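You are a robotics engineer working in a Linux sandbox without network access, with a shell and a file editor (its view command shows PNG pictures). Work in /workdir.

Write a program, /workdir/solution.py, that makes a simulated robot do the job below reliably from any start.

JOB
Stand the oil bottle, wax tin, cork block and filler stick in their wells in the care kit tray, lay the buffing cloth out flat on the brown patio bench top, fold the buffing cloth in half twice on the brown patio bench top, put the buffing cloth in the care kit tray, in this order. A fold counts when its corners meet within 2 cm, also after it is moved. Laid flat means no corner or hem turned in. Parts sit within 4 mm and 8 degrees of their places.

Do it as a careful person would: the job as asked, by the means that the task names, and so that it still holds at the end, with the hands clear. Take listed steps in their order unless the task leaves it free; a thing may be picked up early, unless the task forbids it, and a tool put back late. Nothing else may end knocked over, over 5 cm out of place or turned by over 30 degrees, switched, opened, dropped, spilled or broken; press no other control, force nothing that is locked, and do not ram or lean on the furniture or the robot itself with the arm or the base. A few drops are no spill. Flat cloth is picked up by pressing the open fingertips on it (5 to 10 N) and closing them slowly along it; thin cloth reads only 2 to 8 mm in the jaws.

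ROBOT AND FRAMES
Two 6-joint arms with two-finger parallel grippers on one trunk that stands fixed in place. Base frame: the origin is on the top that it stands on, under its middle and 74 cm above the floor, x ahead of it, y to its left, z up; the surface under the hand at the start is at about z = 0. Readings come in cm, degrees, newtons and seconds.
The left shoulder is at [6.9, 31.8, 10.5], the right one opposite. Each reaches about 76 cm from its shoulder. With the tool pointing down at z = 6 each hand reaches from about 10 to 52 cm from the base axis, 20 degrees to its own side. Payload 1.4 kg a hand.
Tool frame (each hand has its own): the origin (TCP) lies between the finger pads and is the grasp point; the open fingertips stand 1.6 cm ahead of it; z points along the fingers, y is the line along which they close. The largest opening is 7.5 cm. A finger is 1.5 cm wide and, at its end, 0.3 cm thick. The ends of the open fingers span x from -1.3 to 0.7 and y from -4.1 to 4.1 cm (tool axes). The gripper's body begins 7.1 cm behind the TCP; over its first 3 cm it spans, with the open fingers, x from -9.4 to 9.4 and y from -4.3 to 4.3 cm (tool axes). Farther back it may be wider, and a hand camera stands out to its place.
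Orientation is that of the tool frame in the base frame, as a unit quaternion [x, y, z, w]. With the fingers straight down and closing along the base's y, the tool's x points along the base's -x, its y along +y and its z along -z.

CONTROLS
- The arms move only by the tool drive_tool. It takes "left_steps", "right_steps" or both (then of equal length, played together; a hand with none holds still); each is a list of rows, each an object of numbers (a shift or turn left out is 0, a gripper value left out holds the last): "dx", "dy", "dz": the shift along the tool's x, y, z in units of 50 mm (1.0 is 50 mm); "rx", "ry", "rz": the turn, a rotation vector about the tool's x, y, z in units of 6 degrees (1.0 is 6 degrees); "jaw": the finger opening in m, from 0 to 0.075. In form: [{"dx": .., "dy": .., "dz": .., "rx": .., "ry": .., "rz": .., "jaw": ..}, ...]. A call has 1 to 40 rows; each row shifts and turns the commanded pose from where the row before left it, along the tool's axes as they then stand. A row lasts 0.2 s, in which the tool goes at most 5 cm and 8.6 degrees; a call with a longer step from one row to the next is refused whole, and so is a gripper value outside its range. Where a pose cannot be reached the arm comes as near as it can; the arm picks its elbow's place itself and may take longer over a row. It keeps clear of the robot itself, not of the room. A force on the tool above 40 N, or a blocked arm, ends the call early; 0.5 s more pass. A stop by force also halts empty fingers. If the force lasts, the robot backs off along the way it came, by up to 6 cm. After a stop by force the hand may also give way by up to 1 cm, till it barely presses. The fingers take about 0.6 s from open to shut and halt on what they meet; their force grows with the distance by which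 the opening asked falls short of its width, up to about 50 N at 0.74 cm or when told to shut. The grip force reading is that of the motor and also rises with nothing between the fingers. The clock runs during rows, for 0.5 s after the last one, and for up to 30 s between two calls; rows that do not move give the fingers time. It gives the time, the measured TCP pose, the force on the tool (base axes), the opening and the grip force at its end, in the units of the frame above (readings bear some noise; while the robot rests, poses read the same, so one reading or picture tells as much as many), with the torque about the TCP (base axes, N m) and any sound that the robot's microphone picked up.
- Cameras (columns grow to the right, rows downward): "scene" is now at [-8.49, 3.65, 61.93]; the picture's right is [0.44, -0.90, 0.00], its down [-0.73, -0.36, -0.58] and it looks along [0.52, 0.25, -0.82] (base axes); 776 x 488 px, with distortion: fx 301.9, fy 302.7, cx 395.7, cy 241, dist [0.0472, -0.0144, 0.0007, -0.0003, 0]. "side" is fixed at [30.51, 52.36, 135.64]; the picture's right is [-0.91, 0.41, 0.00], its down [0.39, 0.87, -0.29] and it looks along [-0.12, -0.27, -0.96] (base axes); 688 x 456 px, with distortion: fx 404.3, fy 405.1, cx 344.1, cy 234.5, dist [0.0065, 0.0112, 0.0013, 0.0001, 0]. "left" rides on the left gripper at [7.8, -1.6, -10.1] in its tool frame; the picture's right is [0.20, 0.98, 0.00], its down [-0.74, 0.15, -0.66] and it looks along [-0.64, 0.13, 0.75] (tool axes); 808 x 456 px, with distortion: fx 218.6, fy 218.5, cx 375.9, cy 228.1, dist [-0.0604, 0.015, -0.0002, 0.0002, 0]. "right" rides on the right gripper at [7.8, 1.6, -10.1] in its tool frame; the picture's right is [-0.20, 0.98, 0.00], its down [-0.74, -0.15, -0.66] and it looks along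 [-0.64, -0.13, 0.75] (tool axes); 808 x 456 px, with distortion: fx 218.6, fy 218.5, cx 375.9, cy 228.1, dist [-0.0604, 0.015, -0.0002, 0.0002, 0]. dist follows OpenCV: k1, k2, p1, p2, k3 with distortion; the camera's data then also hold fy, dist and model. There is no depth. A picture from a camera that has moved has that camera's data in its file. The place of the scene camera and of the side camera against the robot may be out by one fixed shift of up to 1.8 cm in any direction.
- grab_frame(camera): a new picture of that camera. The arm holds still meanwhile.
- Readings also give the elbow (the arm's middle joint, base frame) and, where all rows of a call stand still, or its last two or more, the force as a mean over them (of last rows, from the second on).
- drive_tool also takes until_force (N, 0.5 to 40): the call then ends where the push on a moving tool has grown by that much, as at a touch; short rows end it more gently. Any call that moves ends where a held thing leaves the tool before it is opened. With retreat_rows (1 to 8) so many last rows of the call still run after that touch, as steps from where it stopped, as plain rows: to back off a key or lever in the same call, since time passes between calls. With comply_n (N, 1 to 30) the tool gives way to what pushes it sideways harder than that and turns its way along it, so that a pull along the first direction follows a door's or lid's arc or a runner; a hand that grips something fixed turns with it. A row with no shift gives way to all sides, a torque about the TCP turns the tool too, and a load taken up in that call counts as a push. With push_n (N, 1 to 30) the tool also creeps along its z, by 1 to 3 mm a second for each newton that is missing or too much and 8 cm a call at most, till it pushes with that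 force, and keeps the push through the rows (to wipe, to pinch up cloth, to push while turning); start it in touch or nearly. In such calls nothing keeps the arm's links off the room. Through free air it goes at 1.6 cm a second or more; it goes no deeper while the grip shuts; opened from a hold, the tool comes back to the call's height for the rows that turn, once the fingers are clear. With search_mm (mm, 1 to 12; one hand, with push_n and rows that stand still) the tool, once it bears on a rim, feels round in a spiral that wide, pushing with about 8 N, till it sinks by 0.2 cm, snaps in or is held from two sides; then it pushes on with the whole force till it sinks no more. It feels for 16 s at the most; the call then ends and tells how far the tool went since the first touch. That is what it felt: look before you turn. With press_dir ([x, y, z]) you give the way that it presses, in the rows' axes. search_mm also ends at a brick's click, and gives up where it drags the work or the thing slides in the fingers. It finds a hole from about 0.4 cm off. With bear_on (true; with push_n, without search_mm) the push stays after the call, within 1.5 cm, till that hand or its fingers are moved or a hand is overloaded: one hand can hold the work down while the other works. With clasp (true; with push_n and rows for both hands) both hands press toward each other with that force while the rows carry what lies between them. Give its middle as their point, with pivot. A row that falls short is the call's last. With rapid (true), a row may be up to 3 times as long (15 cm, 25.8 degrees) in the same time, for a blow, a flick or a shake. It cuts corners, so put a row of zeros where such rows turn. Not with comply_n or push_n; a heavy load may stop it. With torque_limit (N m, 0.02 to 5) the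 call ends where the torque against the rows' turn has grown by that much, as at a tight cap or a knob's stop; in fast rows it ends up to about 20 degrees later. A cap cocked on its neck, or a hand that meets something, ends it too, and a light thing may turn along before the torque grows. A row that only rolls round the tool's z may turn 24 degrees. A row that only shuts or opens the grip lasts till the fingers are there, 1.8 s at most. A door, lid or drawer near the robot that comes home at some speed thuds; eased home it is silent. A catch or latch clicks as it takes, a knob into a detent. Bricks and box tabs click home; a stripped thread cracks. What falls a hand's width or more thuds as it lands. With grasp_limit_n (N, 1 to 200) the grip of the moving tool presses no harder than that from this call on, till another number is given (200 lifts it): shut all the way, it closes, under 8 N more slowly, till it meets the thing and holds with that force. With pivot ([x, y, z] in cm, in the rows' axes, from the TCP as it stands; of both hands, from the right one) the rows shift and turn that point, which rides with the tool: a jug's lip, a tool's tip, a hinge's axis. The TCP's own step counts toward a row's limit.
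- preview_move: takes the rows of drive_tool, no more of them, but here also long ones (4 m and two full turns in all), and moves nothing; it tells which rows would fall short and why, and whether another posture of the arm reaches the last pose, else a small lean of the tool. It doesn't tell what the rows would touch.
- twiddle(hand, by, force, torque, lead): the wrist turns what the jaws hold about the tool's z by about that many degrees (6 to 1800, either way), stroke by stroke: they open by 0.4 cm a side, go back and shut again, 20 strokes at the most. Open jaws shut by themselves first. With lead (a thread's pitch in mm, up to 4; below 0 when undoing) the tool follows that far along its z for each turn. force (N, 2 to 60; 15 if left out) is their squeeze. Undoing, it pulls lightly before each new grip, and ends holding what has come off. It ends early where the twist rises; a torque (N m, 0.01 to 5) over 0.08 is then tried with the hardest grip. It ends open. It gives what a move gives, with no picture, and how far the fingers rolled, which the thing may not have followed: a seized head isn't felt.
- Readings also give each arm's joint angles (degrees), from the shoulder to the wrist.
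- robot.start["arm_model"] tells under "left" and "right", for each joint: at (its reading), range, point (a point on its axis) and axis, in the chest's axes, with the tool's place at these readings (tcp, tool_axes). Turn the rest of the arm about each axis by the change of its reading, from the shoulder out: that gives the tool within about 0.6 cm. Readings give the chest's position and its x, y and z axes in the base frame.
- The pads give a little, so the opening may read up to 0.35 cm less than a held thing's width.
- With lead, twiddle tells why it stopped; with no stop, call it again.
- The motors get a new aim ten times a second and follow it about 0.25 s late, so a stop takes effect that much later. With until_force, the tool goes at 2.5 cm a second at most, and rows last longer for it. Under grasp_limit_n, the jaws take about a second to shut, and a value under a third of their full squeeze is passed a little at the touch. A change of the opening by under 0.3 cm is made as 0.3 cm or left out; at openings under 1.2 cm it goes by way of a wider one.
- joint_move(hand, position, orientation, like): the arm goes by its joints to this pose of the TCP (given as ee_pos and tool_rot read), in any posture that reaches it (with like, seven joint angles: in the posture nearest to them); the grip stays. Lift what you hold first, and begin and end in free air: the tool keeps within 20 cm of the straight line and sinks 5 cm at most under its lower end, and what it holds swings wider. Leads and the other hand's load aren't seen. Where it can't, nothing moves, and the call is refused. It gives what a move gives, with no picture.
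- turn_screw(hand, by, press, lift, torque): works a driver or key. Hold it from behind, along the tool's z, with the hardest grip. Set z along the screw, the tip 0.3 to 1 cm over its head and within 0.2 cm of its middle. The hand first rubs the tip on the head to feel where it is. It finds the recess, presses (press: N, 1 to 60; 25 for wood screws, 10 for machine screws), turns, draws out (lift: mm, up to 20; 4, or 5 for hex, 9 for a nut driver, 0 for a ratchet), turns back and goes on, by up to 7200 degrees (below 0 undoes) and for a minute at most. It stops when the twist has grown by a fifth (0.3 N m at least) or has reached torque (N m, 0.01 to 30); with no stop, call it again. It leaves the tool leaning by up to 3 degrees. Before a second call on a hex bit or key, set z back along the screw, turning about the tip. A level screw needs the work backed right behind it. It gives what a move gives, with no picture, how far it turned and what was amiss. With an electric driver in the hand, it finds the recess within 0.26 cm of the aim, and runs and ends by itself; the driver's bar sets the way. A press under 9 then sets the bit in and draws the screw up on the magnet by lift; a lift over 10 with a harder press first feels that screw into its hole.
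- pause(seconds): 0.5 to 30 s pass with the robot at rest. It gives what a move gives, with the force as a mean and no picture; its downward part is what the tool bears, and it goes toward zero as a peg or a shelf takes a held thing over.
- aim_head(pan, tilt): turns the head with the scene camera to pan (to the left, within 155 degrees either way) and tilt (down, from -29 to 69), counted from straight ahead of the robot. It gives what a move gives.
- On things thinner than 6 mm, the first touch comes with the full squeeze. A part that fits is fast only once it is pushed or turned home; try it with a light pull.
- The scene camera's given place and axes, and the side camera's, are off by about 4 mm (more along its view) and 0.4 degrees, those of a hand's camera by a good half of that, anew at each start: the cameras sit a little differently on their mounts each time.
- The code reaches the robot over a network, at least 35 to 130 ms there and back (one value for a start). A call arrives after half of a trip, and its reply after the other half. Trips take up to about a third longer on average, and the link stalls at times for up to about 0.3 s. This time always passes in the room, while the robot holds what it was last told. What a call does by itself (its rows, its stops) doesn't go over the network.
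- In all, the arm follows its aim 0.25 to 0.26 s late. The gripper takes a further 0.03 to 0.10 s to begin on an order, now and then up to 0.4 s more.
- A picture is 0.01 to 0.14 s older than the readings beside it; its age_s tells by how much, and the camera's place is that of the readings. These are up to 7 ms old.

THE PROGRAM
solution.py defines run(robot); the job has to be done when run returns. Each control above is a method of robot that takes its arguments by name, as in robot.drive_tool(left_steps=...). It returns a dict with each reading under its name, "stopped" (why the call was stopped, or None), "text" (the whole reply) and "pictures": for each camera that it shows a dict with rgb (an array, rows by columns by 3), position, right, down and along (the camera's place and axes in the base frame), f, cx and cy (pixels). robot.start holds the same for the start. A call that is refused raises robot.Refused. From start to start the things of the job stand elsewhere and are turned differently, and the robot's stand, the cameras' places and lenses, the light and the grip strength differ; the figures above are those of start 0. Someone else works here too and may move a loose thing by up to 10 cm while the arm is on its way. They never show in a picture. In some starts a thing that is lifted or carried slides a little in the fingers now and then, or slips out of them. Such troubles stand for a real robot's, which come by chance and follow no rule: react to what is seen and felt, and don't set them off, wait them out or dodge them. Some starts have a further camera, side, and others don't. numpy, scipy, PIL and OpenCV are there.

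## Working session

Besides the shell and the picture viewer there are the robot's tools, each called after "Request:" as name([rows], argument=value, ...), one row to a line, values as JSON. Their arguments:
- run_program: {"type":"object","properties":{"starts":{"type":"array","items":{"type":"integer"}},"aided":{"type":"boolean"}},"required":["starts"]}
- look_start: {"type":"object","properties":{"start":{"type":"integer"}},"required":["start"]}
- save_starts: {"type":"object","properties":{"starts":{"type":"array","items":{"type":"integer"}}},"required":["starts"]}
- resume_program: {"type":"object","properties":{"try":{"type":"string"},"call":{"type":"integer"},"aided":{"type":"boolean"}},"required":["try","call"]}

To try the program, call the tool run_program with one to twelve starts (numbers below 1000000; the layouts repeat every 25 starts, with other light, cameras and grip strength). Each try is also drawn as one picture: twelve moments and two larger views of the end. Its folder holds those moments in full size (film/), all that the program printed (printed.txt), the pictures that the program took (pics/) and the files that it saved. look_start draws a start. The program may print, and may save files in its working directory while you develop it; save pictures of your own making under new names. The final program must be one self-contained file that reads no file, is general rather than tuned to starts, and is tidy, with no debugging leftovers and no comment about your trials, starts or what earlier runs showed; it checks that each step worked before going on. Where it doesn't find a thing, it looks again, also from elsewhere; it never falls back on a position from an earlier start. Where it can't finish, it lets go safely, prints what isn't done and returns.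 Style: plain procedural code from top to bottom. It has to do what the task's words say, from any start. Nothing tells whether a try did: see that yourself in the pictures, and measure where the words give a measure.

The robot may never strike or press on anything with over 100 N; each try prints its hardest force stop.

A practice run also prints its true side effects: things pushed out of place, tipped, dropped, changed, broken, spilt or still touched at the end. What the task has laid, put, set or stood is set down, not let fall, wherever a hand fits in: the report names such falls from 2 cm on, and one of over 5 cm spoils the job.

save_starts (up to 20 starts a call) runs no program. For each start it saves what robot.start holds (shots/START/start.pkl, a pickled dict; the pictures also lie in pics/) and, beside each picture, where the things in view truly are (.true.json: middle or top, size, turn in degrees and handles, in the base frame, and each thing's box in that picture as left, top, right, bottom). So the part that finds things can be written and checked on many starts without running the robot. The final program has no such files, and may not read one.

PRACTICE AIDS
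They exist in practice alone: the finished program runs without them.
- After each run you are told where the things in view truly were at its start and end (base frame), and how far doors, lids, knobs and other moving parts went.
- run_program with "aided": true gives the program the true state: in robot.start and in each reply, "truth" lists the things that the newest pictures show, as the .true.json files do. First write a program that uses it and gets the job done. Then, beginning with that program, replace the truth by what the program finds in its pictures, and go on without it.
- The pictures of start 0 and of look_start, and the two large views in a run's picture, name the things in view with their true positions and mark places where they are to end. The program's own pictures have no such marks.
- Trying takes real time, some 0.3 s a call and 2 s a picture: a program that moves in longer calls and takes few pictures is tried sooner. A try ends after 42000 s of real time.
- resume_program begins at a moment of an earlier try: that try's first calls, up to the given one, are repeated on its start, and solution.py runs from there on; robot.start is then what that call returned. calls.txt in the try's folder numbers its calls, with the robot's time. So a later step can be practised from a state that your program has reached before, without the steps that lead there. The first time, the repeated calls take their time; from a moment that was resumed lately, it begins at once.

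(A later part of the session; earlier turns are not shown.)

```bash
cd /workdir; wc -l dev/src/*.py; cat dev/x_dr.py
```

```text
   65 dev/src/00_head.py
  247 dev/src/10_geometry.py
   83 dev/src/20_hand.py
  157 dev/src/30_tray.py
  257 dev/src/40_motion.py
  114 dev/src/50_looking.py
  172 dev/src/60_part_sight.py
   90 dev/src/62_parts.py
  213 dev/src/64_stand.py
  117 dev/src/70_cloth.py
  150 dev/src/72_pinch.py
  129 dev/src/74_flatten.py
   61 dev/src/76_fold.py
 1855 total
import sys; sys.path.insert(0,'/workdir/dev')
from dbg import *
from x_f2 import fast_pinch,strip_frame
def grab(job,shape,V):
    C,O=strip_frame(shape); out=unit(O-C); yaw=heading(out)
    P={'left':C+V.ci*out,'right':O-V.oi*out}; T=dict(zip(HANDS,V.tilt))
    spots={h:tip_pose(at_height(P[h],0),rot((h=='right')*V.pl*at_height(out,0))@attitude(yaw,T[h])) for h in HANDS}
    al=at_height(direction(yaw+90),0); err={'left':np.array([0.15,1.9,0]),'right':np.array([1.35,.55,0])}
    travel(job,{h:above(spots[h],4) for h in HANDS},dict(left=V.lop,right=V.op)); spots={h:(p[0]-err[h],p[1]) for h,p in spots.items()}; job.ease=4
    L=spots['left']
    for k in range(3):
        come_to(job,{'left':above(L,1.6)}); pinch(job,{'left':L},{'left':V.force[0]})
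        if width(job,'left')>.3: break
        press(job,{'left':L},{'left':4},(),(.6,1)); set_jaws(job,{'left':np.linspace(1.3,V.lop+.4,8)})
    come_to(job,{'left':above(L,V.pre)}); R=spots['right']; f=V.force[1]; mid=lambda w:(R[0]+V.sh*(V.op-w)/2*al,R[1])
    come_to(job,{'right':above(R,1.6)}); press(job,{'right':R},{'right':f})
    for _ in range(6):
        try:
            ws=np.linspace(width(job,'right'),1.3,2+int((width(job,'right')-1.3)/.45))[1:]
            follow(job,{'right':[must_reach(job,'right',above(mid(w),.1)) for w in ws]},{'right':ws},{'right':[f]*len(ws)},grasp_limit_n=200); break
        except Trouble: pass
    shut_along(job,{'right':mid(1)},{'right':4},V.gap,False); look(job,'right','r')
    apart=norm((tip_of(spots['left'])-tip_of(spots['right']))[:2]); log('  apart',apart,norm(P['left']-P['right']))
    return SimpleNamespace(L0=tip_of(spots['left'])[:2],yaw=yaw,apart=apart,T=T)
def place(job,G,L,t,z,lean,st,dz=0):
    return {h:nearest_pose(job,h,at_height(np.array(L)+s*(G.apart+st)*direction(t),z+s*dz),rot(lean*at_height(direction(t),0))@attitude(t,G.T[h]),job.q[h]) for h,s in zip(HANDS,(0,1))}
def go(job,G,stops,step=2.5):
    ps=[place(job,G,*s) for s in stops]; follow(job,joint_paths(job,{h:[p[h] for p in ps] for h in HANDS},step))
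def whip(job,G,stops):
    rows={h:[] for h in HANDS}
    for s in stops:
        for h,p in place(job,G,*s).items():
            c=forward(h,must_reach(job,h,p)); rows[h].append(row_between(job.command[h],c)); job.command[h]=c
    t=job.reading['time']; drive(job,rows,rapid=True); log('  whip took',round(job.reading['time']-t,1))
def report(job,tag):
    look(job,'scene',tag); C=corners(job); D=np.linalg.norm(C[:,None]-C,axis=-1); t=tip_of(tool(job,'right')); R=rot_z(heading(tip_of(tool(job,'left'))-t)-90)
    log(tag.ljust(10),*[((C[j]-C[0])@R).round(1) for j in (1,3,2)],'c0',((C[0]-t)@R).round(1),'d',np.linalg.norm(C[[1,0,3,2]]-t,axis=1).round(1),'MAX',round(D.max(),1),'apart',round(hands_apart(job),1),'w',[width(job,h) for h in HANDS],'' if 'buffing cloth' in job.robot.seen else 'STALE')
PATHS=dict(
 base=dict(p=((0,17.5),(1,15.5),(5.5,13),(10,9),(14,5.5),(20,4.5))),
 shallow=dict(p=((0,17.5),(2,15.6),(8,15),(15,13),(21,10),(25,5.5)),step=2),
 swing=dict(p=((0,19),),w=((7,18.5),(17,13),(23,7),(24,6))),
 swing2=dict(p=((5,20),),w=((0,20),(0,20),(9,18),(20,11),(25,6.5))),
 jerk=dict(p=((0,17.5),(1,15.5),(5.5,13),(10,9)),w=((21,7),(24,6))),
 edge=dict(x=59,p=((0,18),(0,9),(3,6),(12,5),(24,5))),
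 tilt=dict(p=((0,17.5),(2,14.5),(8,12),(15,9),(22,5)),dz=(3,3,3,2,0)),
 steep=dict(p=((0,17.5),(0,15.5),(3,12),(8,7),(13,4.5))),
)
DEF=dict(fast=(),force=(8,9),ease=.35,pre=2.5,tilt=(30,-12),lean=40,ci=1.4,oi=2.0,st=1.0,th=-88,op=4.4,gap=0,y=-13,x=52,tests=('shallow',),probe=0,pl=0,sh=0,lop=4.4)
def drapes(job,G,V):
    go(job,G,[(G.L0,G.yaw,4,0,.3),(G.L0,G.yaw,7,0,.3)],2); S=np.array([V.x,V.y])
    go(job,G,[(G.L0+s*(S-G.L0),G.yaw+a*(V.th-G.yaw),z,V.lean*a,V.st) for s,a,z in ((0,.2,11),(.1,.5,15),(.3,.8,19),(.7,1,19),(1,1,19))],2)
    for k,test in enumerate(V.tests):
        name,o=(test,{}) if isinstance(test,str) else test; W=SimpleNamespace(**{**vars(V),'step':2.5,'w':(),'dz':[0]*9,**PATHS[name],**o})
        def st(d,z,dz=0): return ((W.x-d,W.y),W.th,z,W.lean,W.st,dz)
        try:
            if k: x=tip_of(tool(job,'left'))[0]; go(job,G,[st(W.x-x-6,13),st(W.x-x-10,19.5)],3)
            go(job,G,[st(W.p[0][0],19.5),st(*W.p[0],W.dz[0])],3); note(job,job.robot.pause(seconds=1))
            if k==0 or 'st' in o: report(job,'hang')
            if W.p[1:]: go(job,G,[st(*p,dz) for p,dz in zip(W.p[1:],W.dz[1:])],W.step)
            if W.w: whip(job,G,[st(*p) for p in W.w])
        except Trouble as e: log('TROUBLE',name,str(e)[:150])
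        report(job,name+''.join(f' {a}={b}' for a,b in o.items()))
@guarded
def run(robot,box):
    V=SimpleNamespace(**{**DEF,**vars(variant())}); job,shape=half108(robot,box,'089_start108')
    core.keeps_apart=lambda *a:True; G=grab(job,shape,V); report(job,'shut')
    if V.probe:
        for n,s in (('z7',(G.L0,G.yaw,7,0,-.3)),('z13',(G.L0,G.yaw,13,0,-.3)),('z19',(G.L0,G.yaw,19,0,-.3)),('turn',((44,-11),-88,19,15,-.3)),('lean',((44,-11),-88,19,40,-.3)),('st.7',((44,-11),-88,19,40,.7)),('st2',((44,-11),-88,19,40,2)),('st-.5',((44,-11),-88,19,40,-.5))):
            go(job,G,[s],2); note(job,job.robot.pause(seconds=1)); report(job,n)
        return
    drapes(job,G,V)
```

```bash
cd /workdir; cat dev/x_f2.py; cat dev/dbg.py
```

```text
import sys; sys.path.insert(0,'/workdir/dev')
from dbg import *
def slide(job,src,dst,pts,force,st=0.):
    n=int(max(norm(dst[0]-src[0])+abs(dst[1]-src[1])*.22,3)/1.5)+1
    def at(h,s):
        c=src[0]+s*(dst[0]-src[0]); y=src[1]+s*(dst[1]-src[1]); return c+rot_z(y)[:2,:2]@(np.array(pts[h])*(1+st*s**.7))
    D=dst[1]-src[1]; opts={}
    def pose(h,s,yaw,pitch,z=.1): p=at(h,s); return nearest_pose(job,h,at_height(p,z),rot(-pitch*rot_z(bearing(h,p))[:,1])@attitude(yaw+s*D))
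    for h in pts:
        opts[h]=[]
        for off,pitch in itertools.product((-60,-30,0,30,60),(0,20)):
            yaw=bearing(h,at(h,.5))-D/2+off; P=[pose(h,s,yaw,pitch) for s in (0,.5,1)]
            err=max(abs(wrap(yaw_of(p)-yaw-s*D)) for p,s in zip(P,(0,.5,1))); opts[h].append((min(3,clearance(job,h,P,1).min())-err/8-pitch/60,yaw,pitch,[must_reach(job,h,p) for p in P]))
    sc,l,r=max(((l[0]+r[0]+min(4,*[arm_gap(job,dict(zip(HANDS,q))) for q in zip(l[3],r[3])]),l,r) for l in opts['left'] for r in opts['right']),key=lambda x:x[0]); log('  choice',round(sc,1),np.round(l[:3],1),np.round(r[:3],1))
    ch=dict(zip(HANDS,(l[1:3],r[1:3]))); spots={h:pose(h,0,*ch[h]) for h in pts}
    travel(job,{h:pose(h,0,*ch[h],3) for h in pts},dict.fromkeys(spots,0))
    press(job,spots,dict.fromkeys(spots,force))
    follow(job,{h:[must_reach(job,h,pose(h,s,*ch[h])) for s in eased(n)] for h in pts},forces={h:[force]*len(eased(n)) for h in pts})
    carry(job,{h:[tip_of(tool(job,h))+6*UP] for h in pts},step=2)
def fast_pinch(job,spots,forces,limit=200):
    press(job,spots,forces)
    try: set_jaws(job,{h:[0,0,0] for h in spots},grasp_limit_n=limit)
    except Trouble: set_jaws(job,{h:[0,0,0] for h in spots},grasp_limit_n=200)
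    log('  fast w',[width(job,h) for h in spots])
def strip_frame(shape):
    Q=shape.quad.corners; k=min(range(4),key=lambda k:abs(wrap(heading(Q[k]-Q[k-1])-90))*0+ (norm(Q[k]-Q[k-1])<26)*1000+(Q[k]+Q[k-1])@(1,-1))
    C,O=(Q[k]+Q[k-1])/2,(Q[k-2]+Q[k-3])/2; return C,O
def turn(job,shape,V):
    C,O=strip_frame(shape)
    slide(job,((C+O)/2,heading(O-C)),(np.array(V.to),V.turn),dict(left=(-3,12),right=(-3,-12)),5,V.taut)
def fold2(job,shape,V):
    C,O=strip_frame(shape); out=unit(O-C); yaw=heading(out)
    P={'left':C+V.ci*out,'right':O-V.oi*out}; T=dict(zip(HANDS,V.tilt))
    spots={h:tip_pose(at_height(P[h],0),attitude(yaw,T[h])) for h in HANDS}
    travel(job,{h:above(spots[h],4) for h in HANDS},dict.fromkeys(HANDS,4.4)); note(job,job.robot.pause(seconds=.5))
    spots={h:(p[0]-core.aiming_error(job,h,shape),p[1]) for h,p in spots.items()}
    for h,f in zip(HANDS,V.force):
        job.ease=max(4,f*V.ease); come_to(job,{h:above(spots[h],1.6)}); (fast_pinch if h in V.fast else pinch)(job,{h:spots[h]},{h:f})
        if h=='left': come_to(job,{h:above(spots[h],V.pre)}); job.hook('pre')
    job.hook('shut')
    apart=norm(P['left']-P['right'])+V.st; th=V.th; way=V.way*direction(th+90); E=np.array(V.end); L0=tip_of(spots['left'])[:2]
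    def place(L,t,z,lean): 
        return {h:nearest_pose(job,h,at_height(L+s*apart*direction(t),z),rot(-lean*at_height(direction(t+180),0))@attitude(t,T[h]),job.q[h]) for h,s in zip(HANDS,(0,1))}
    def go(stops,step=2.5):
        ps=[place(*s) for s in stops]; follow(job,joint_paths(job,{h:[p[h] for p in ps] for h in HANDS},step))
    S=E-way
    go([(L0,yaw,4,0),(L0,yaw,7,0)],2); job.hook('tent')
    if 'tent' in V.hooks: log('  tent',[round(norm(c-tip_of(tool(job,'right'))),1) for c in corners(job)])
    go([(L0+s*(S-L0),yaw+a*(th-yaw),z,-V.lean*a) for s,a,z in ((0,.2,11),(.1,.5,15),(.3,.8,V.H),(.7,1,V.H),(1,1,V.H))],2)
    note(job,job.robot.pause(seconds=1)); job.hook('hang')
    go([(E-s*way,th,z,-V.lean) for s,z in V.path]); job.hook('laid')
    let_go(job,HANDS)
DEF=dict(hooks=('hang','laid'),to=(37,-21),turn=-68,taut=.12,fast=('right',),force=(8,13),ease=.35,pre=3.5,tilt=(30,-12),lean=20,ci=1.4,oi=2.0,st=0.5,th=-85,way=-21,end=(28,-11),H=19,path=((0.92,16.3),(0.58,14),(0.29,10.5),(0,5.5)))
@guarded
def run(robot,box):
    V=SimpleNamespace(**{**DEF,**vars(variant())}); job,shape=half108(robot,box,'089_start108')
    job.hook=lambda n:n in V.hooks and (pairs(job,n,P=((0,1),(0,2),(0,3))),look(job,'right','r'+n))
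    fold2(job,shape,V); shape,t=state(job,'f2'); pairs(job,'end',P=((0,1),(0,2),(0,3))); keep(job,'quarter')
"""dev helpers: truth, logging"""
import os,pickle,time,core
from core import *
np.set_printoptions(precision=2,suppress=True,linewidth=200)
def start_no(): return int(os.getcwd().split('start')[-1])
LOGF=None
def log(*a):
    global LOGF
    if LOGF is None: LOGF=open('log.txt','w')
    print(*a,file=LOGF,flush=True)
class Spy:
    """wraps robot: remembers truth, keeps pictures"""
    def __init__(s,robot): s.r=robot; s.start=robot.start; s.Refused=robot.Refused; s.truth={t['name']:t for t in robot.start.get('truth') or []}; s.n=0; s.pics=[]; s.calls=0; s.t0=time.time(); s.cmd={h:read_pose(robot.start,h) for h in HANDS}; s.moves=[]
    def __getattr__(s,name):
        f=getattr(s.r,name)
        def g(**kw):
            r=f(**kw); s.calls+=1
            if name=='drive_tool':
                for h in HANDS:
                    if h+'_steps' not in kw: continue
                    Q=[]
                    for w in kw[h+'_steps']:
                        s.cmd[h]=compose(s.cmd[h],(5*np.array([w.get(k,0) for k in('dx','dy','dz')]),rot(6*np.array([w.get(k,0) for k in('rx','ry','rz')])))); Q.append(inverse(h,s.cmd[h]))
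                    if r['stopped']: s.cmd[h]=read_pose(r,h)
                    s.moves.append((h,Q,inverse(h,read_pose(r,h)),r['stopped'],s.calls))
            if name=='grab_frame':
                s.n+=1; s.truth.update({t['name']:t for t in r.get('truth') or []}); s.seen=[t['name'] for t in r.get('truth') or []]
            elif r.get('stopped'): log('STOPPED',name,r['stopped'][:170])
            elif name=='drive_tool' and 'out of reach' in r['text']: log('SHORT',[l for l in r['text'].splitlines() if 'out of reach' in l],[np.round(r[h+'_ee_pos']).tolist() for h in HANDS],[np.round(r[h+'_joint angles']).tolist() for h in HANDS])
            return r
        return g
_look=core.look
def look(job,camera,tag=''):
    v=_look(job,camera); v.cam=camera; v.tag=tag; v.truth=dict(job.robot.truth); v.reading={k:x for k,x in job.reading.items() if k not in('pictures','text','truth','arm_model')}; v.arms={h:job.q[h].copy() for h in HANDS}
    w=SimpleNamespace(**vars(v)); os.makedirs('v',exist_ok=True); w.file=f'v/{len(job.robot.pics):03d}.png'; cv2.imwrite(w.file,v.rgb,[cv2.IMWRITE_PNG_COMPRESSION,1]); w.rgb=None; w.hidden=np.packbits(v.hidden); w.call=job.robot.calls
    job.robot.pics.append(w); return v
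core.look=look
def dump(job):
    job.trace=job.hook=None
    pickle.dump((SimpleNamespace(**{k:v for k,v in vars(job).items() if k!='robot'}),job.robot.pics),open('views.pkl','wb'))
def load(run,keep=None):
    job,V=pickle.load(open(f'/workdir/runs/{run}/views.pkl','rb')); V=[v for v in V if not keep or keep(v)]; job.trace=print
    for v in V:
        v.rgb=cv2.imread(f'/workdir/runs/{run}/{v.file}') if hasattr(v,'file') else cv2.imdecode(v.png,1); v.hidden=np.unpackbits(v.hidden)[:v.rgb[:,:,0].size].reshape(v.rgb.shape[:2])>0
    return job,V
def keep(job,name): pickle.dump(SimpleNamespace(**{k:v for k,v in vars(job).items() if k not in('robot','reading','trace','hook')}),open(f'job_{name}.pkl','wb')); log('KEEP',name,'calls',job.robot.calls,'t',job.reading['time'])
def restore(robot,run,name):
    job=pickle.load(open(f'/workdir/runs/{run}/job_{name}.pkl','rb')); job.robot=robot; job.trace=log; job.failed_spots=[]; job.hook=lambda name:cloth(job,'h '+name); note(job,robot.start); job.load=getattr(job,'load',dict.fromkeys(HANDS,np.zeros((0,3)))); return job
def miss(job,hand,pose):
    p,R=tool(job,hand); return p-pose[0],rotvec(R@pose[1].T)
def cloth(job,tag,cam='scene'):
    look(job,cam,tag); return truth_log(job,tag)
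def truth_log(job,tag):
    t=job.robot.truth['buffing cloth']; C=np.array(t['own_corners'])
    log('CLOTH',tag,'' if 'buffing cloth' in job.robot.seen else 'STALE',C.tolist(),t['lies_open'],'t',job.reading['time'],'calls',job.robot.calls)
    return C
def tag(job,name): job.robot.pics[-1].tag=name
def spread(C): return round(max(norm(a[:2]-b[:2]) for a in C for b in C),1)
def wrap_fn(name,after=None,before=None):
    f=getattr(core,name)
    def g(*a,**k):
        if before: before(*a,**k)
        r=f(*a,**k)
        if after: after(r,*a,**k)
        return r
    setattr(core,name,g); globals()[name]=g
def _take(job,shape,spots,**k):
    [v for v in job.robot.pics if v.cam=='scene'][-1].spots=spots
wrap_fn('take',before=_take)
def _pinched(r,job,spots,*a,**k):
    for h,p in spots.items(): log('  pinch',h,tip_of(p)[:2].round(1),'yaw',round(heading(p[1][:,1])-90),'tilt',round(math.degrees(math.acos(-p[1][2,2]))),'off',(tip_of(tool(job,h))-tip_of(p)).round(1),'w',width(job,h))
wrap_fn('pinch',_pinched)
def _pressed(r,job,spots,force,*a,**k):
    log('  press',force,*[((tip_of(tool(job,h))-tip_of(p)).round(1),job.reading[h+'_force']) for h,p in spots.items()])
wrap_fn('press',_pressed)
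def true_parts(job,seated=True):
    for part in PARTS:
        job.places[part.name]=compose(job.tray,(at_height(part.seat,.6),np.eye(3)))

def parts_from_truth(job):
    for part in PARTS:
        for n,t in job.robot.truth.items():
            if n.endswith(part.name): job.places[part.name]=(at_height(t['centre'],t['foot_top_z'][0]),rot_z(t['yaw']+90))
def state(job,name):
    shape=see_cloth(job); t=job.robot.truth['buffing cloth']['lies_open']; tag(job,f'{name} {t} {shape.cover:.2f}'); C=truth_log(job,name)
    if shape.cover>.7 or name[0]!='s':
        q=four_sides(shape); log('  quad',q.corners.round(1).tolist(),'sides',q.sides.round(1),'gaps',q.gaps.round(1)); shape.quad=q
    if name[0]!='s':
        D=np.linalg.norm(C[:,None]-C,axis=-1); log('  pairs',np.sort(D[np.triu_indices(4,1)]).round(1))
    return shape,t
def guarded(f):
    def run(robot):
        import traceback
        box=[]
        try: f(Spy(robot),box)
        except Exception as e: log('FAILED',traceback.format_exc()[-900:])
        finally:
            if box: dump(box[0])
    return run
def end_job(robot,run):
    job=pickle.load(open(f'/workdir/runs/{run}/views.pkl','rb'))[0]; job.robot=robot; job.trace=log; note(job,robot.start); return job
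def corners(job): return np.array(job.robot.truth['buffing cloth']['own_corners'])
def closeup(job,hand,point,tag,yaw=None,z=7):
    yaw=bearing(hand,point) if yaw is None else yaw
    p=at_height(np.array(point[:2])-3*direction(yaw),z)
    travel(job,{hand:nearest_pose(job,hand,p,attitude(yaw,10),job.q[hand])},{hand:7.5}); note(job,job.robot.pause(seconds=.5)); look(job,hand,tag); return truth_log(job,tag)
def dist(job,tag,cam='scene'):
    C=cloth(job,tag,cam); log('  d01 d12 d23 d30 d02 d13',[float(round(norm(C[i]-C[j]),1)) for i,j in ((0,1),(1,2),(2,3),(3,0),(0,2),(1,3))]); return C
def take_at(job,pts,yaws=None):
    spots={h:pinch_pose(job,h,np.array(p[:2]),(yaws or {}).get(h,0)) for h,p in pts.items()}
    travel(job,{h:above(p,4) for h,p in spots.items()},dict.fromkeys(spots,4)); pinch(job,spots); return spots
def rapid(job,hands,offsets):
    rows={}
    for h in hands:
        base=job.command[h]; poses=[base]+[(base[0]+np.array(o[:3],float),rot(np.array(o[3:6] if len(o)>3 else (0,0,0),float))@base[1]) for o in offsets]
        rows[h]=[row_between(a,b) for a,b in zip(poses,poses[1:])]; job.command[h]=poses[-1]
    drive(job,rows,rapid=True)
def jshake(job,hands,dqs):
    rows={}
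    for h in hands:
        q=inverse(h,job.command[h]); poses=[job.command[h]]+[forward(h,q+np.array(d,float)) for d in dqs]
        rows[h]=[row_between(a,b) for a,b in zip(poses,poses[1:])]; job.command[h]=poses[-1]
    t=job.reading['time']; drive(job,rows,rapid=True); log('  shake took',round(job.reading['time']-t,1),len(dqs),[l for l in job.reading['text'].split('\n') if 'reach' in l or 'stop' in l])
def variant():
    import fcntl
    with open('/workdir/dev/queue.txt','r+') as f:
        fcntl.flock(f,fcntl.LOCK_EX); L=f.read().splitlines(); f.seek(0); f.truncate(); f.write('\n'.join(L[1:]))
    log('VARIANT',L[0]); return SimpleNamespace(**eval('dict(%s)'%L[0]))
def flat108(robot,box):
    job=restore(robot,'042_start108','parts'); box.append(job)
    travel(job,{h:above(rest_pose(job,h),1) for h in HANDS})
    return job,state(job,'s5')[0]
def pairs(job,tag,cam='scene',P=((0,1),(3,2))):
    look(job,cam,tag); C=corners(job); log('PAIRS',tag,*[(C[j]-C[i]).round(1) for i,j in P],'z',C[:,2],'tips',*[tip_of(tool(job,h)).round(1) for h in HANDS],'w',[width(job,h) for h in HANDS],'' if 'buffing cloth' in job.robot.seen else 'STALE'); return C
def move_tips(job,routes,axes,step=2.5): carry(job,routes,axes,step)
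def half108(robot,box,run='052_start108'):
    job=end_job(robot,run); box.append(job); job.hook=lambda n:None
    job.command={h:read_pose(robot.start,h) for h in HANDS}
    for k in range(2): travel(job,{h:above(rest_pose(job,h),1-k) for h in HANDS})
    return job,state(job,'f1')[0]
```

```bash
cd /workdir/dev/src; cat 00_head.py 10_geometry.py 20_hand.py
```

```text
"""Stock the care kit tray: stand four parts in their wells, then flatten, fold and stow the cloth.

Lengths are in cm and angles in degrees, in the robot's base frame unless said otherwise.
"""
import itertools
import math
from types import SimpleNamespace

import cv2
import numpy as np
from scipy.optimize import least_squares
from scipy.spatial.transform import Rotation

HANDS = ("left", "right")
UP = np.array([0.0, 0.0, 1.0])
DOWN = np.diag([-1.0, 1.0, -1.0])

# The arms: pan, shoulder, elbow, wrist pitch, wrist side and roll.
ARM_BASE = {"left": np.array([6.0, 30.0, 10.5]), "right": np.array([6.0, -30.0, 10.5])}
SHOULDER_OUT, UPPER_ARM, WRIST_LINK = 2.0, 26.4, 7.4
FOREARM = np.array([24.5, 0.0, 6.0])
TOOL_OFFSET = np.array([4.4, 0.0, 16.63])
FINGERTIP = np.array([0.1, 0.0, 1.6])
JOINT_LOW = np.array([-148.0, -88.0, -68.0, -178.0, -88.0, -118.0])
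JOINT_HIGH = np.array([148.0, 118.0, 57.0, -2.0, 88.0, 118.0])
FRICTION_LAG = np.array([0.37, 1.12, 0.86, 0.78, 0.7, 0.74])
STIFFNESS = np.array([80.0, 80.0, 80.0, 10.0, 10.0, 10.0])
# How far out an arm may be: its joints' zeros, its base's place, and its camera's place and aim.
ERROR_SPREAD = np.array([1.5, 1.5, 2.0, 2.5, 2.5, 4.0] + [2.0] * 3 + [0.15] * 3 + [0.3] * 3)
# Tool poses from which a hand's camera sees the tray: offset from the tray, pitch, side tilt and roll.
CALIBRATION_VIEWS = {
    "left": (((0, 4, 20), 22, 0, 0), ((12, -4, 19), 27, 0, 0), ((8, 8, 19), 22, 0, -40),
             ((-2, -12, 20), 25, 0, 50), ((-6, 0, 18), 15, 20, 0)),
    "right": (((0, -14, 22), 35, 0, 0), ((-10, -14, 20), 22, 0, 0), ((-12, -8, 22), 30, 0, -40),
              ((6, -20, 20), 27, 0, 50), ((6, -24, 24), 35, 30, 40)),
}

# The tray, in its own frame: the origin is under its middle, x points to the rack with the wells.
TRAY_HALF, TRAY_HEIGHT, TRAY_FLOOR, RACK_TOP = (16.5, 12.8), 3.6, 0.6, 2.3
BAY_CENTRE, BAY_HALF = np.array([-3.93, 0.0]), (11.94, 12.17)
RACK_CENTRE, RACK_HALF = np.array([12.2, 0.0]), (3.67, 12.17)
TRAY_WALLS = (((-16.19, 0), (0.31, 12.8)), ((8.27, 0), (0.26, 12.8)), ((16.19, 0), (0.31, 12.8)),
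              ((0, -12.49), (16.5, 0.31)), ((0, 12.49), (16.5, 0.31)))

# Colours against the bench's, as logarithms (brightness when lit from above, red over green, green over blue),
# and how loosely they hold: steel mirrors what is round it.
AMBER, BROWN, BLACK = (-0.1, 0.2, 0.3, 1), (-0.1, 0.02, 0.13, 1), (-0.35, -0.25, -0.25, 1)
STEEL, YELLOW, CORK = (0.15, -0.22, -0.12, 2.2), (0.31, -0.07, 0.7, 1), (0.25, -0.03, 0.11, 1)
GREY, GREEN, ORANGE = (0.5, -0.19, -0.17, 1), (0.1, -0.3, -0.16, 1), (0.24, 0.02, 0.16, 1)
SHADE = np.array([-0.75, 0.07, 0.06])
# The parts in the order of the job. A size is a radius or two half sides; grip is how far above the foot
# the fingers end; sure is the score from which a sighting counts.
# A profile runs from the foot to the top's middle: share of the size, height, colour from there on.
PARTS = (
    SimpleNamespace(name="oil bottle", size=(1.95,), height=10.4, grip=4.0, sure=0.95, well=(2.08,), seat=np.array([12.28, -8.85]),
                    profile=((1, 0, BROWN), (1, 7.25, AMBER), (0.59, 8.55, BLACK), (0.59, 10.4, BLACK), (0, 10.4, None))),
    SimpleNamespace(name="wax tin", size=(2.7,), height=3.8, grip=2.05, sure=1.0, well=(2.83,), seat=np.array([12.28, -2.23]),
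                    profile=((1, 0, STEEL), (1, 3.8, None), (0.91, 3.8, YELLOW), (0, 3.8, None))),
    SimpleNamespace(name="cork block", size=(2.8, 1.8), height=3.8, grip=2.05, sure=1.25, well=(2.95, 1.95), seat=np.array([12.28, 5.02]),
                    profile=((1, 0, CORK), (1, 3.8, CORK), (0, 3.8, None))),
    SimpleNamespace(name="filler stick", size=(0.9,), height=6.8, grip=4.3, sure=1.05, well=(1.03,), seat=np.array([12.28, 9.84]),
                    profile=((1, 0, GREY), (1, 2.0, GREEN), (1, 4.35, ORANGE), (1, 6.8, ORANGE), (0, 6.8, None))),
)
GRIP_FORCE, GRIP_SLACK, RELEASE_SLACK = 40.0, 2.4, 1.0
CLOTH_SIDE, PINCH_OPENING = 35.0, 4.0
# --------------------------------------------------------------------------- geometry


def rot(vector):
    """Rotation matrix of a rotation vector in degrees."""
    return cv2.Rodrigues(np.radians(np.asarray(vector, float)))[0]


def rotvec(matrix):
    """Rotation vector, in degrees, of a rotation matrix."""
    return np.degrees(cv2.Rodrigues(np.ascontiguousarray(matrix, float))[0].ravel())


def rot_x(angle):
    c, s = math.cos(math.radians(angle)), math.sin(math.radians(angle))
    return np.array([[1, 0, 0], [0, c, -s], [0, s, c]])


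def rot_y(angle):
    c, s = math.cos(math.radians(angle)), math.sin(math.radians(angle))
    return np.array([[c, 0, s], [0, 1, 0], [-s, 0, c]])


def rot_z(angle):
    c, s = math.cos(math.radians(angle)), math.sin(math.radians(angle))
    return np.array([[c, -s, 0], [s, c, 0], [0, 0, 1]])


def attitude(yaw, pitch=0.0):
    """Tool axes with level jaws, the fingers tipped from straight down towards the heading yaw."""
    return rot_z(yaw) @ rot_y(-pitch) @ DOWN


def norm(vector):
    return float(np.linalg.norm(vector))


def unit(vector):
    return np.asarray(vector, float) / max(norm(vector), 1e-9)


def heading(vector):
    return math.degrees(math.atan2(vector[1], vector[0]))


def direction(angle):
    return np.array([math.cos(math.radians(angle)), math.sin(math.radians(angle))])


def wrap(angle, period=360.0):
    return (angle + period / 2) % period - period / 2


def at_height(point, z):
    return np.array([point[0], point[1], z], float)


def compose(a, b):
    """Poses are pairs of position and axes; this is pose b, given in frame a, in a's parent frame."""
    return a[0] + a[1] @ b[0], a[1] @ b[1]


def invert(pose):
    return -pose[1].T @ pose[0], pose[1].T


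def nudge(pose, change):
    """The pose shifted by change[:3] and turned by change[3:], both in the parent's axes."""
    return pose[0] + change[:3], rot(change[3:6]) @ pose[1]


def blend(a, b, share):
    return a[0] + (b[0] - a[0]) * share, a[1] @ rot(rotvec(a[1].T @ b[1]) * share)


def place_points(pose, points):
    return np.asarray(points) @ pose[1].T + pose[0]


def grid_points(xs, ys, cell, z=0.0):
    """A level grid of points; x grows with the rows and y with the columns."""
    x, y = np.mgrid[xs[0]:xs[1] + cell / 2:cell, ys[0]:ys[1] + cell / 2:cell]
    return np.stack([x, y, np.full(x.shape, float(z))], -1)


# --------------------------------------------------------------------------- arm model


def tip_pose(point, axes):
    """The tool's pose with the fingertips at a point."""
    return np.asarray(point, float) - axes @ FINGERTIP, axes


def tip_of(pose):
    return pose[0] + pose[1] @ FINGERTIP


def chain(hand, q):
    """Elbow, wrist and tool pose for the joint angles (all zero: upper arm upright, tool down)."""
    axes = rot_z(q[0])
    point = ARM_BASE[hand] + axes[:, 0] * SHOULDER_OUT
    axes = axes @ rot_y(q[1])
    elbow = point + axes[:, 2] * UPPER_ARM
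    axes = axes @ rot_y(q[2])
    wrist = elbow + axes @ FOREARM
    axes = axes @ rot_y(q[3])
    point = wrist - axes[:, 2] * WRIST_LINK
    axes = axes @ rot_x(q[4]) @ rot_z(q[5]) @ DOWN
    return elbow, wrist, (point + axes @ TOOL_OFFSET, axes)


def forward(hand, q):
    return chain(hand, q)[2]


def inverse(hand, pose):
    """Joint angles for a tool pose, or None beyond the arm's length."""
    point = pose[0] - pose[1] @ TOOL_OFFSET - ARM_BASE[hand]
    pan = heading(point)
    m = rot_z(-pan) @ pose[1] @ DOWN
    pitch = math.atan2(m[0, 2], m[2, 2])
    out = math.hypot(point[0], point[1]) - SHOULDER_OUT + WRIST_LINK * math.sin(pitch)
    up = point[2] + WRIST_LINK * math.cos(pitch)
    fore = math.hypot(FOREARM[0], FOREARM[2])
    cosine = (out ** 2 + up ** 2 - UPPER_ARM ** 2 - fore ** 2) / (2 * UPPER_ARM * fore)
    if abs(cosine) > 1:
        return None
    bend = math.acos(cosine)
    shoulder = math.atan2(out, up) - math.atan2(fore * math.sin(bend), UPPER_ARM + fore * cosine)
    elbow = bend - math.atan2(FOREARM[0], FOREARM[2])
    side, roll = -math.asin(max(-1.0, min(1.0, m[1, 2]))), math.atan2(m[1, 0], m[1, 1])
    return np.r_[pan, np.degrees([shoulder, elbow, pitch - shoulder - elbow, side, roll])]


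def true_pose(job, hand, q, errors=None):
    """Where the tool really is at these joint readings, by the calibration."""
    errors = job.errors[hand] if errors is None else errors
    position, axes = forward(hand, q + errors[:6])
    return position + errors[6:9], axes


def camera_pose(job, hand, q, errors=None):
    errors = job.errors[hand] if errors is None else errors
    return compose(true_pose(job, hand, q, errors), nudge(job.mount[hand], errors[9:15]))


def joint_low(height):
    """The joints' lower limits for a tool at this height; high up, the arm mustn't be quite stretched."""
    return JOINT_LOW + (0, 0, np.clip((height - 14) / 2.5, 0, 12), 0, 0, 0)


def joints_for(job, hand, pose, margin=2.5):
    """The joint readings at which the tool really has this pose, or None if it can't get there."""
    q = inverse(hand, (pose[0] - job.errors[hand][6:9], pose[1]))
    if q is None:
        return None
    q = q - job.errors[hand][:6]
    return q if np.all(q > joint_low(pose[0][2]) + margin) and np.all(q < JOINT_HIGH - margin) else None


# --------------------------------------------------------------------------- cameras


def given_pose(picture):
    u, _, v = np.linalg.svd(np.array([picture["right"], picture["down"], picture["along"]]).T)
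    return np.array(picture["position"], float), u @ v


def make_view(picture):
    """A picture with its lens and its camera's pose."""
    return SimpleNamespace(
        rgb=np.ascontiguousarray(picture["rgb"]), pose=given_pose(picture), given=given_pose(picture),
        focal=np.array([picture["f"], picture.get("fy", picture["f"])]),
        centre=np.array([picture["cx"], picture["cy"]]),
        dist=np.array(picture.get("dist", np.zeros(5)), float), hidden=np.zeros(picture["rgb"].shape[:2], bool))


def project(view, points, pose=None):
    """Pixel positions of points; those behind the camera land far outside the picture."""
    position, axes = pose or view.pose
    local = (np.asarray(points, float) - position) @ axes
    depth = np.maximum(local[..., 2], 1e-3)
    x, y = local[..., 0] / depth, local[..., 1] / depth
    k1, k2, p1, p2, k3 = view.dist
    r2 = np.minimum(x * x + y * y, 4 if k2 < 0 else 9)
    gain = 1 + r2 * (k1 + r2 * (k2 + r2 * k3))
    u = x * gain + 2 * p1 * x * y + p2 * (r2 + 2 * x * x)
    v = y * gain + 2 * p2 * x * y + p1 * (r2 + 2 * y * y)
    return np.stack([u, v], -1) * view.focal + view.centre


def rays(view, pixels):
    pixels = np.asarray(pixels, float)
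    matrix = np.array([[view.focal[0], 0, view.centre[0]], [0, view.focal[1], view.centre[1]], [0, 0, 1]])
    flat = cv2.undistortPointsIter(pixels.reshape(-1, 1, 2), matrix, view.dist, None, None, (3, 30, 1e-5))
    return np.concatenate([flat.reshape(pixels.shape), np.ones(pixels.shape[:-1] + (1,))], -1) @ view.pose[1].T


def on_plane(view, pixels, z):
    """The points at height z that the pixels show."""
    ray = rays(view, pixels)
    return view.pose[0] + ray * ((z - view.pose[0][2]) / np.minimum(ray[..., 2], -1e-3))[..., None]


def sample(image, pixels, outside=0.0):
    """Interpolated values of a float image at an array of pixel positions."""
    pixels = np.asarray(pixels, np.float32)
    count = pixels.size // 2
    flat = np.zeros((count // 1024 + 1, 1024, 2), np.float32)
    flat.reshape(-1, 2)[:count] = np.clip(pixels.reshape(-1, 2), -1e4, 1e4)
    values = cv2.remap(image, flat, None, cv2.INTER_LINEAR, borderValue=(outside,) * 3)
    return values.reshape(-1, *image.shape[2:])[:count].reshape(pixels.shape[:-1] + image.shape[2:])


def visible(view, pixels):
    """Which pixels lie in the picture and aren't behind the robot's own hand."""
    return sample(view.hidden.astype(np.float32), pixels, 1.0) < 0.01


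def smooth(view, sigma):
    return cv2.GaussianBlur(view.rgb.astype(np.float32), (0, 0), sigma)


def find_edges(view, image, points, tangents, normals, signs, reach):
    """Search across each model edge for the step in the image that it should make.

    The image rises along the normal where the sign is 1 and falls where it is -1; with several
    channels, the strongest step of any kind counts. Gives the indices of the edges that were found,
    their pixels and the unit normals in the picture.
    """
    pixels = project(view, points)
    along = project(view, points + 0.02 * tangents) - pixels
    across = np.c_[-along[:, 1], along[:, 0]] / (np.linalg.norm(along, axis=1)[:, None] + 1e-12)
    across *= np.sign(((project(view, points + 0.02 * normals) - pixels) * across).sum(1))[:, None]
    usable = np.flatnonzero((signs != 0) & visible(view, pixels + 3 * across) & visible(view, pixels - 3 * across))
    offsets = np.arange(-reach - 0.5, reach + 0.51, 0.25)
    profile = sample(image, pixels[usable, None] + offsets[:, None] * across[usable, None])
    slope = profile[:, 4:] - profile[:, :-4]
    slope = np.linalg.norm(slope, axis=2) if slope.ndim == 3 else slope * signs[usable, None]
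    offsets = offsets[2:-2]
    best = np.argmax(slope * np.exp(-0.5 * (offsets / reach) ** 2), axis=1)
    inner, row = np.clip(best, 1, len(offsets) - 2), np.arange(len(usable))
    before, peak, after = slope[row, inner - 1], slope[row, inner], slope[row, inner + 1]
    shift = offsets[inner] + 0.25 * np.clip((before - after) / (2 * (before - 2 * peak + after) - 1e-6), -1, 1)
    good = (best == inner) & (peak > 2)
    found = usable[good]
    return found, pixels[found] + shift[good, None] * across[found], across[found]
# --------------------------------------------------------------------------- the hand's shape


def box_corners(xs, ys, zs):
    return np.array([(x, y, z) for x in xs for y in ys for z in zs], float)


def finger_corners(side, opening):
    """The corners of a finger in the tool's frame: four at its tip, then four at its root."""
    inner = side * opening / 2
    return np.r_[box_corners((-1.2, 0.6), (inner, inner + side * 0.35), (1.6,)),
                 box_corners((-6.2, 1.8), (inner, inner + side * 2.1), (-6.6,))]


def hide_hand(view, mount, opening):
    """Mark the pixels that show the camera's own gripper."""
    body = box_corners((-9.4, 1.2), (-6.0, 6.0), (-7.1, -9.0))
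    mask = np.zeros(view.hidden.shape, np.uint8)
    for corners in (finger_corners(1, opening), finger_corners(-1, opening), body):
        cv2.fillConvexPoly(mask, cv2.convexHull(project(view, corners, mount).astype(np.int32)), 1)
    view.hidden = cv2.dilate(mask, np.ones((17, 17))) > 0
    view.hidden[int(project(view, body, mount)[:, 1].min()) + 40:] = True


def hand_points(job, hand, opening):
    """Points all over the fingers, what they hold, the gripper's body and its camera, in the tool's frame."""
    points = [job.load[hand], box_corners(np.linspace(-9.4, 1.2, 7), np.linspace(-4.8, 4.8, 7), (-7.1, -10.0, -13.0)),
              box_corners((-8.0, -4.4, -0.8), (-3.5, 0.0, 3.5), (-16.0, -19.0)),
              job.mount[hand][0] + box_corners(*[(-1.7, 0.0, 1.7)] * 3)]
    for side in (-1, 1):
        tip, root = finger_corners(side, opening).reshape(2, 4, 3)
        for share in np.linspace(0, 1, 8):
            level = tip + (root - tip) * share
            points += [level, (level[:2] + level[2:]) / 2]
    return np.concatenate(points)


def distance_to(thing, points):
    """How far points are from a thing: a cylinder or a box, with its pose at the middle of its foot."""
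    local = (points - thing.pose[0]) @ thing.pose[1]
    if len(thing.size) == 1:
        beyond = np.stack([np.linalg.norm(local[..., :2], axis=-1) - thing.size[0],
                           np.abs(local[..., 2] - thing.height / 2) - thing.height / 2], -1)
    else:
        beyond = np.abs(local) - (*thing.size, thing.height)
    return np.linalg.norm(np.maximum(beyond, 0), axis=-1) + np.minimum(beyond.max(-1), 0)


def obstacles(job):
    """The camera's pole, the arms' feet, the tray's walls and the parts as far as they are known, these with a berth."""
    things = [SimpleNamespace(pose=(at_height(centre, 0), np.eye(3)), size=(radius,), height=height) for centre, radius, height in (
        ((0, 0), 2.5, 70.0), ((0, 0), 5.0, 14.0), (ARM_BASE["left"], 5.4, 17.0), (ARM_BASE["right"], 5.4, 17.0))]
    things += [SimpleNamespace(pose=compose(job.tray, (at_height(centre, 0), np.eye(3))), size=half, height=TRAY_HEIGHT)
               for centre, half in TRAY_WALLS if job.tray]
    return things + [SimpleNamespace(pose=job.places[part.name], size=np.add(part.size, 0.4), height=part.height + 0.5)
                     for part in PARTS if part.name in job.places]


def wrist_motor(q, pose):
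    """The middle of the motor that stands out from the wrist."""
    return place_points(pose, -TOOL_OFFSET) + rot_z(q[0]) @ rot_y(sum(q[1:4])) @ (5.6, 0, -0.9)


def clearance(job, hand, poses, opening):
    """The least distance between the hand and the things around, for each of these poses."""
    points = hand_points(job, hand, opening)
    may_touch = (points[:, 2] > -3) & (np.arange(len(points)) >= len(job.load[hand]))
    points = np.array([place_points(pose, points) for pose in poses])
    joints = [inverse(hand, pose) for pose in poses]
    motors = np.array([pose[0] + 30 * UP if q is None else wrist_motor(q, pose) for q, pose in zip(joints, poses)])
    return np.min([points[:, ~may_touch, 2].min(1)] + [np.minimum(distance_to(thing, points).min(1), distance_to(thing, motors) - 3.4)
                                                       for thing in obstacles(job)], axis=0)


def arm_gap(job, q):
    """The room between the two arms at these joint angles, each taken as a string of balls."""
    radii, clouds = np.r_[[5.0] * 7, [4.5] * 6, 3.7, 4.2, 4.2, 4.0, 3.7, 2.6, 2.2], []
    for hand in HANDS:
        elbow, wrist, pose = chain(hand, q[hand])
        gripper = [(-4.4, 0, -16.6), (-4.4, 0, -12.1), (-4.4, 0, -8.1), (-2, 0, -4.1), (0, 0, 0), job.mount[hand][0]]
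        clouds.append(np.r_[np.linspace(ARM_BASE[hand] + SHOULDER_OUT * rot_z(q[hand][0])[:, 0], elbow, 7),
                            np.linspace(elbow, wrist, 7)[1:], [wrist_motor(q[hand], pose)], place_points(pose, gripper)])
    return (np.linalg.norm(clouds[0][:, None] - clouds[1], axis=-1) - radii[:, None] - radii).min()
```

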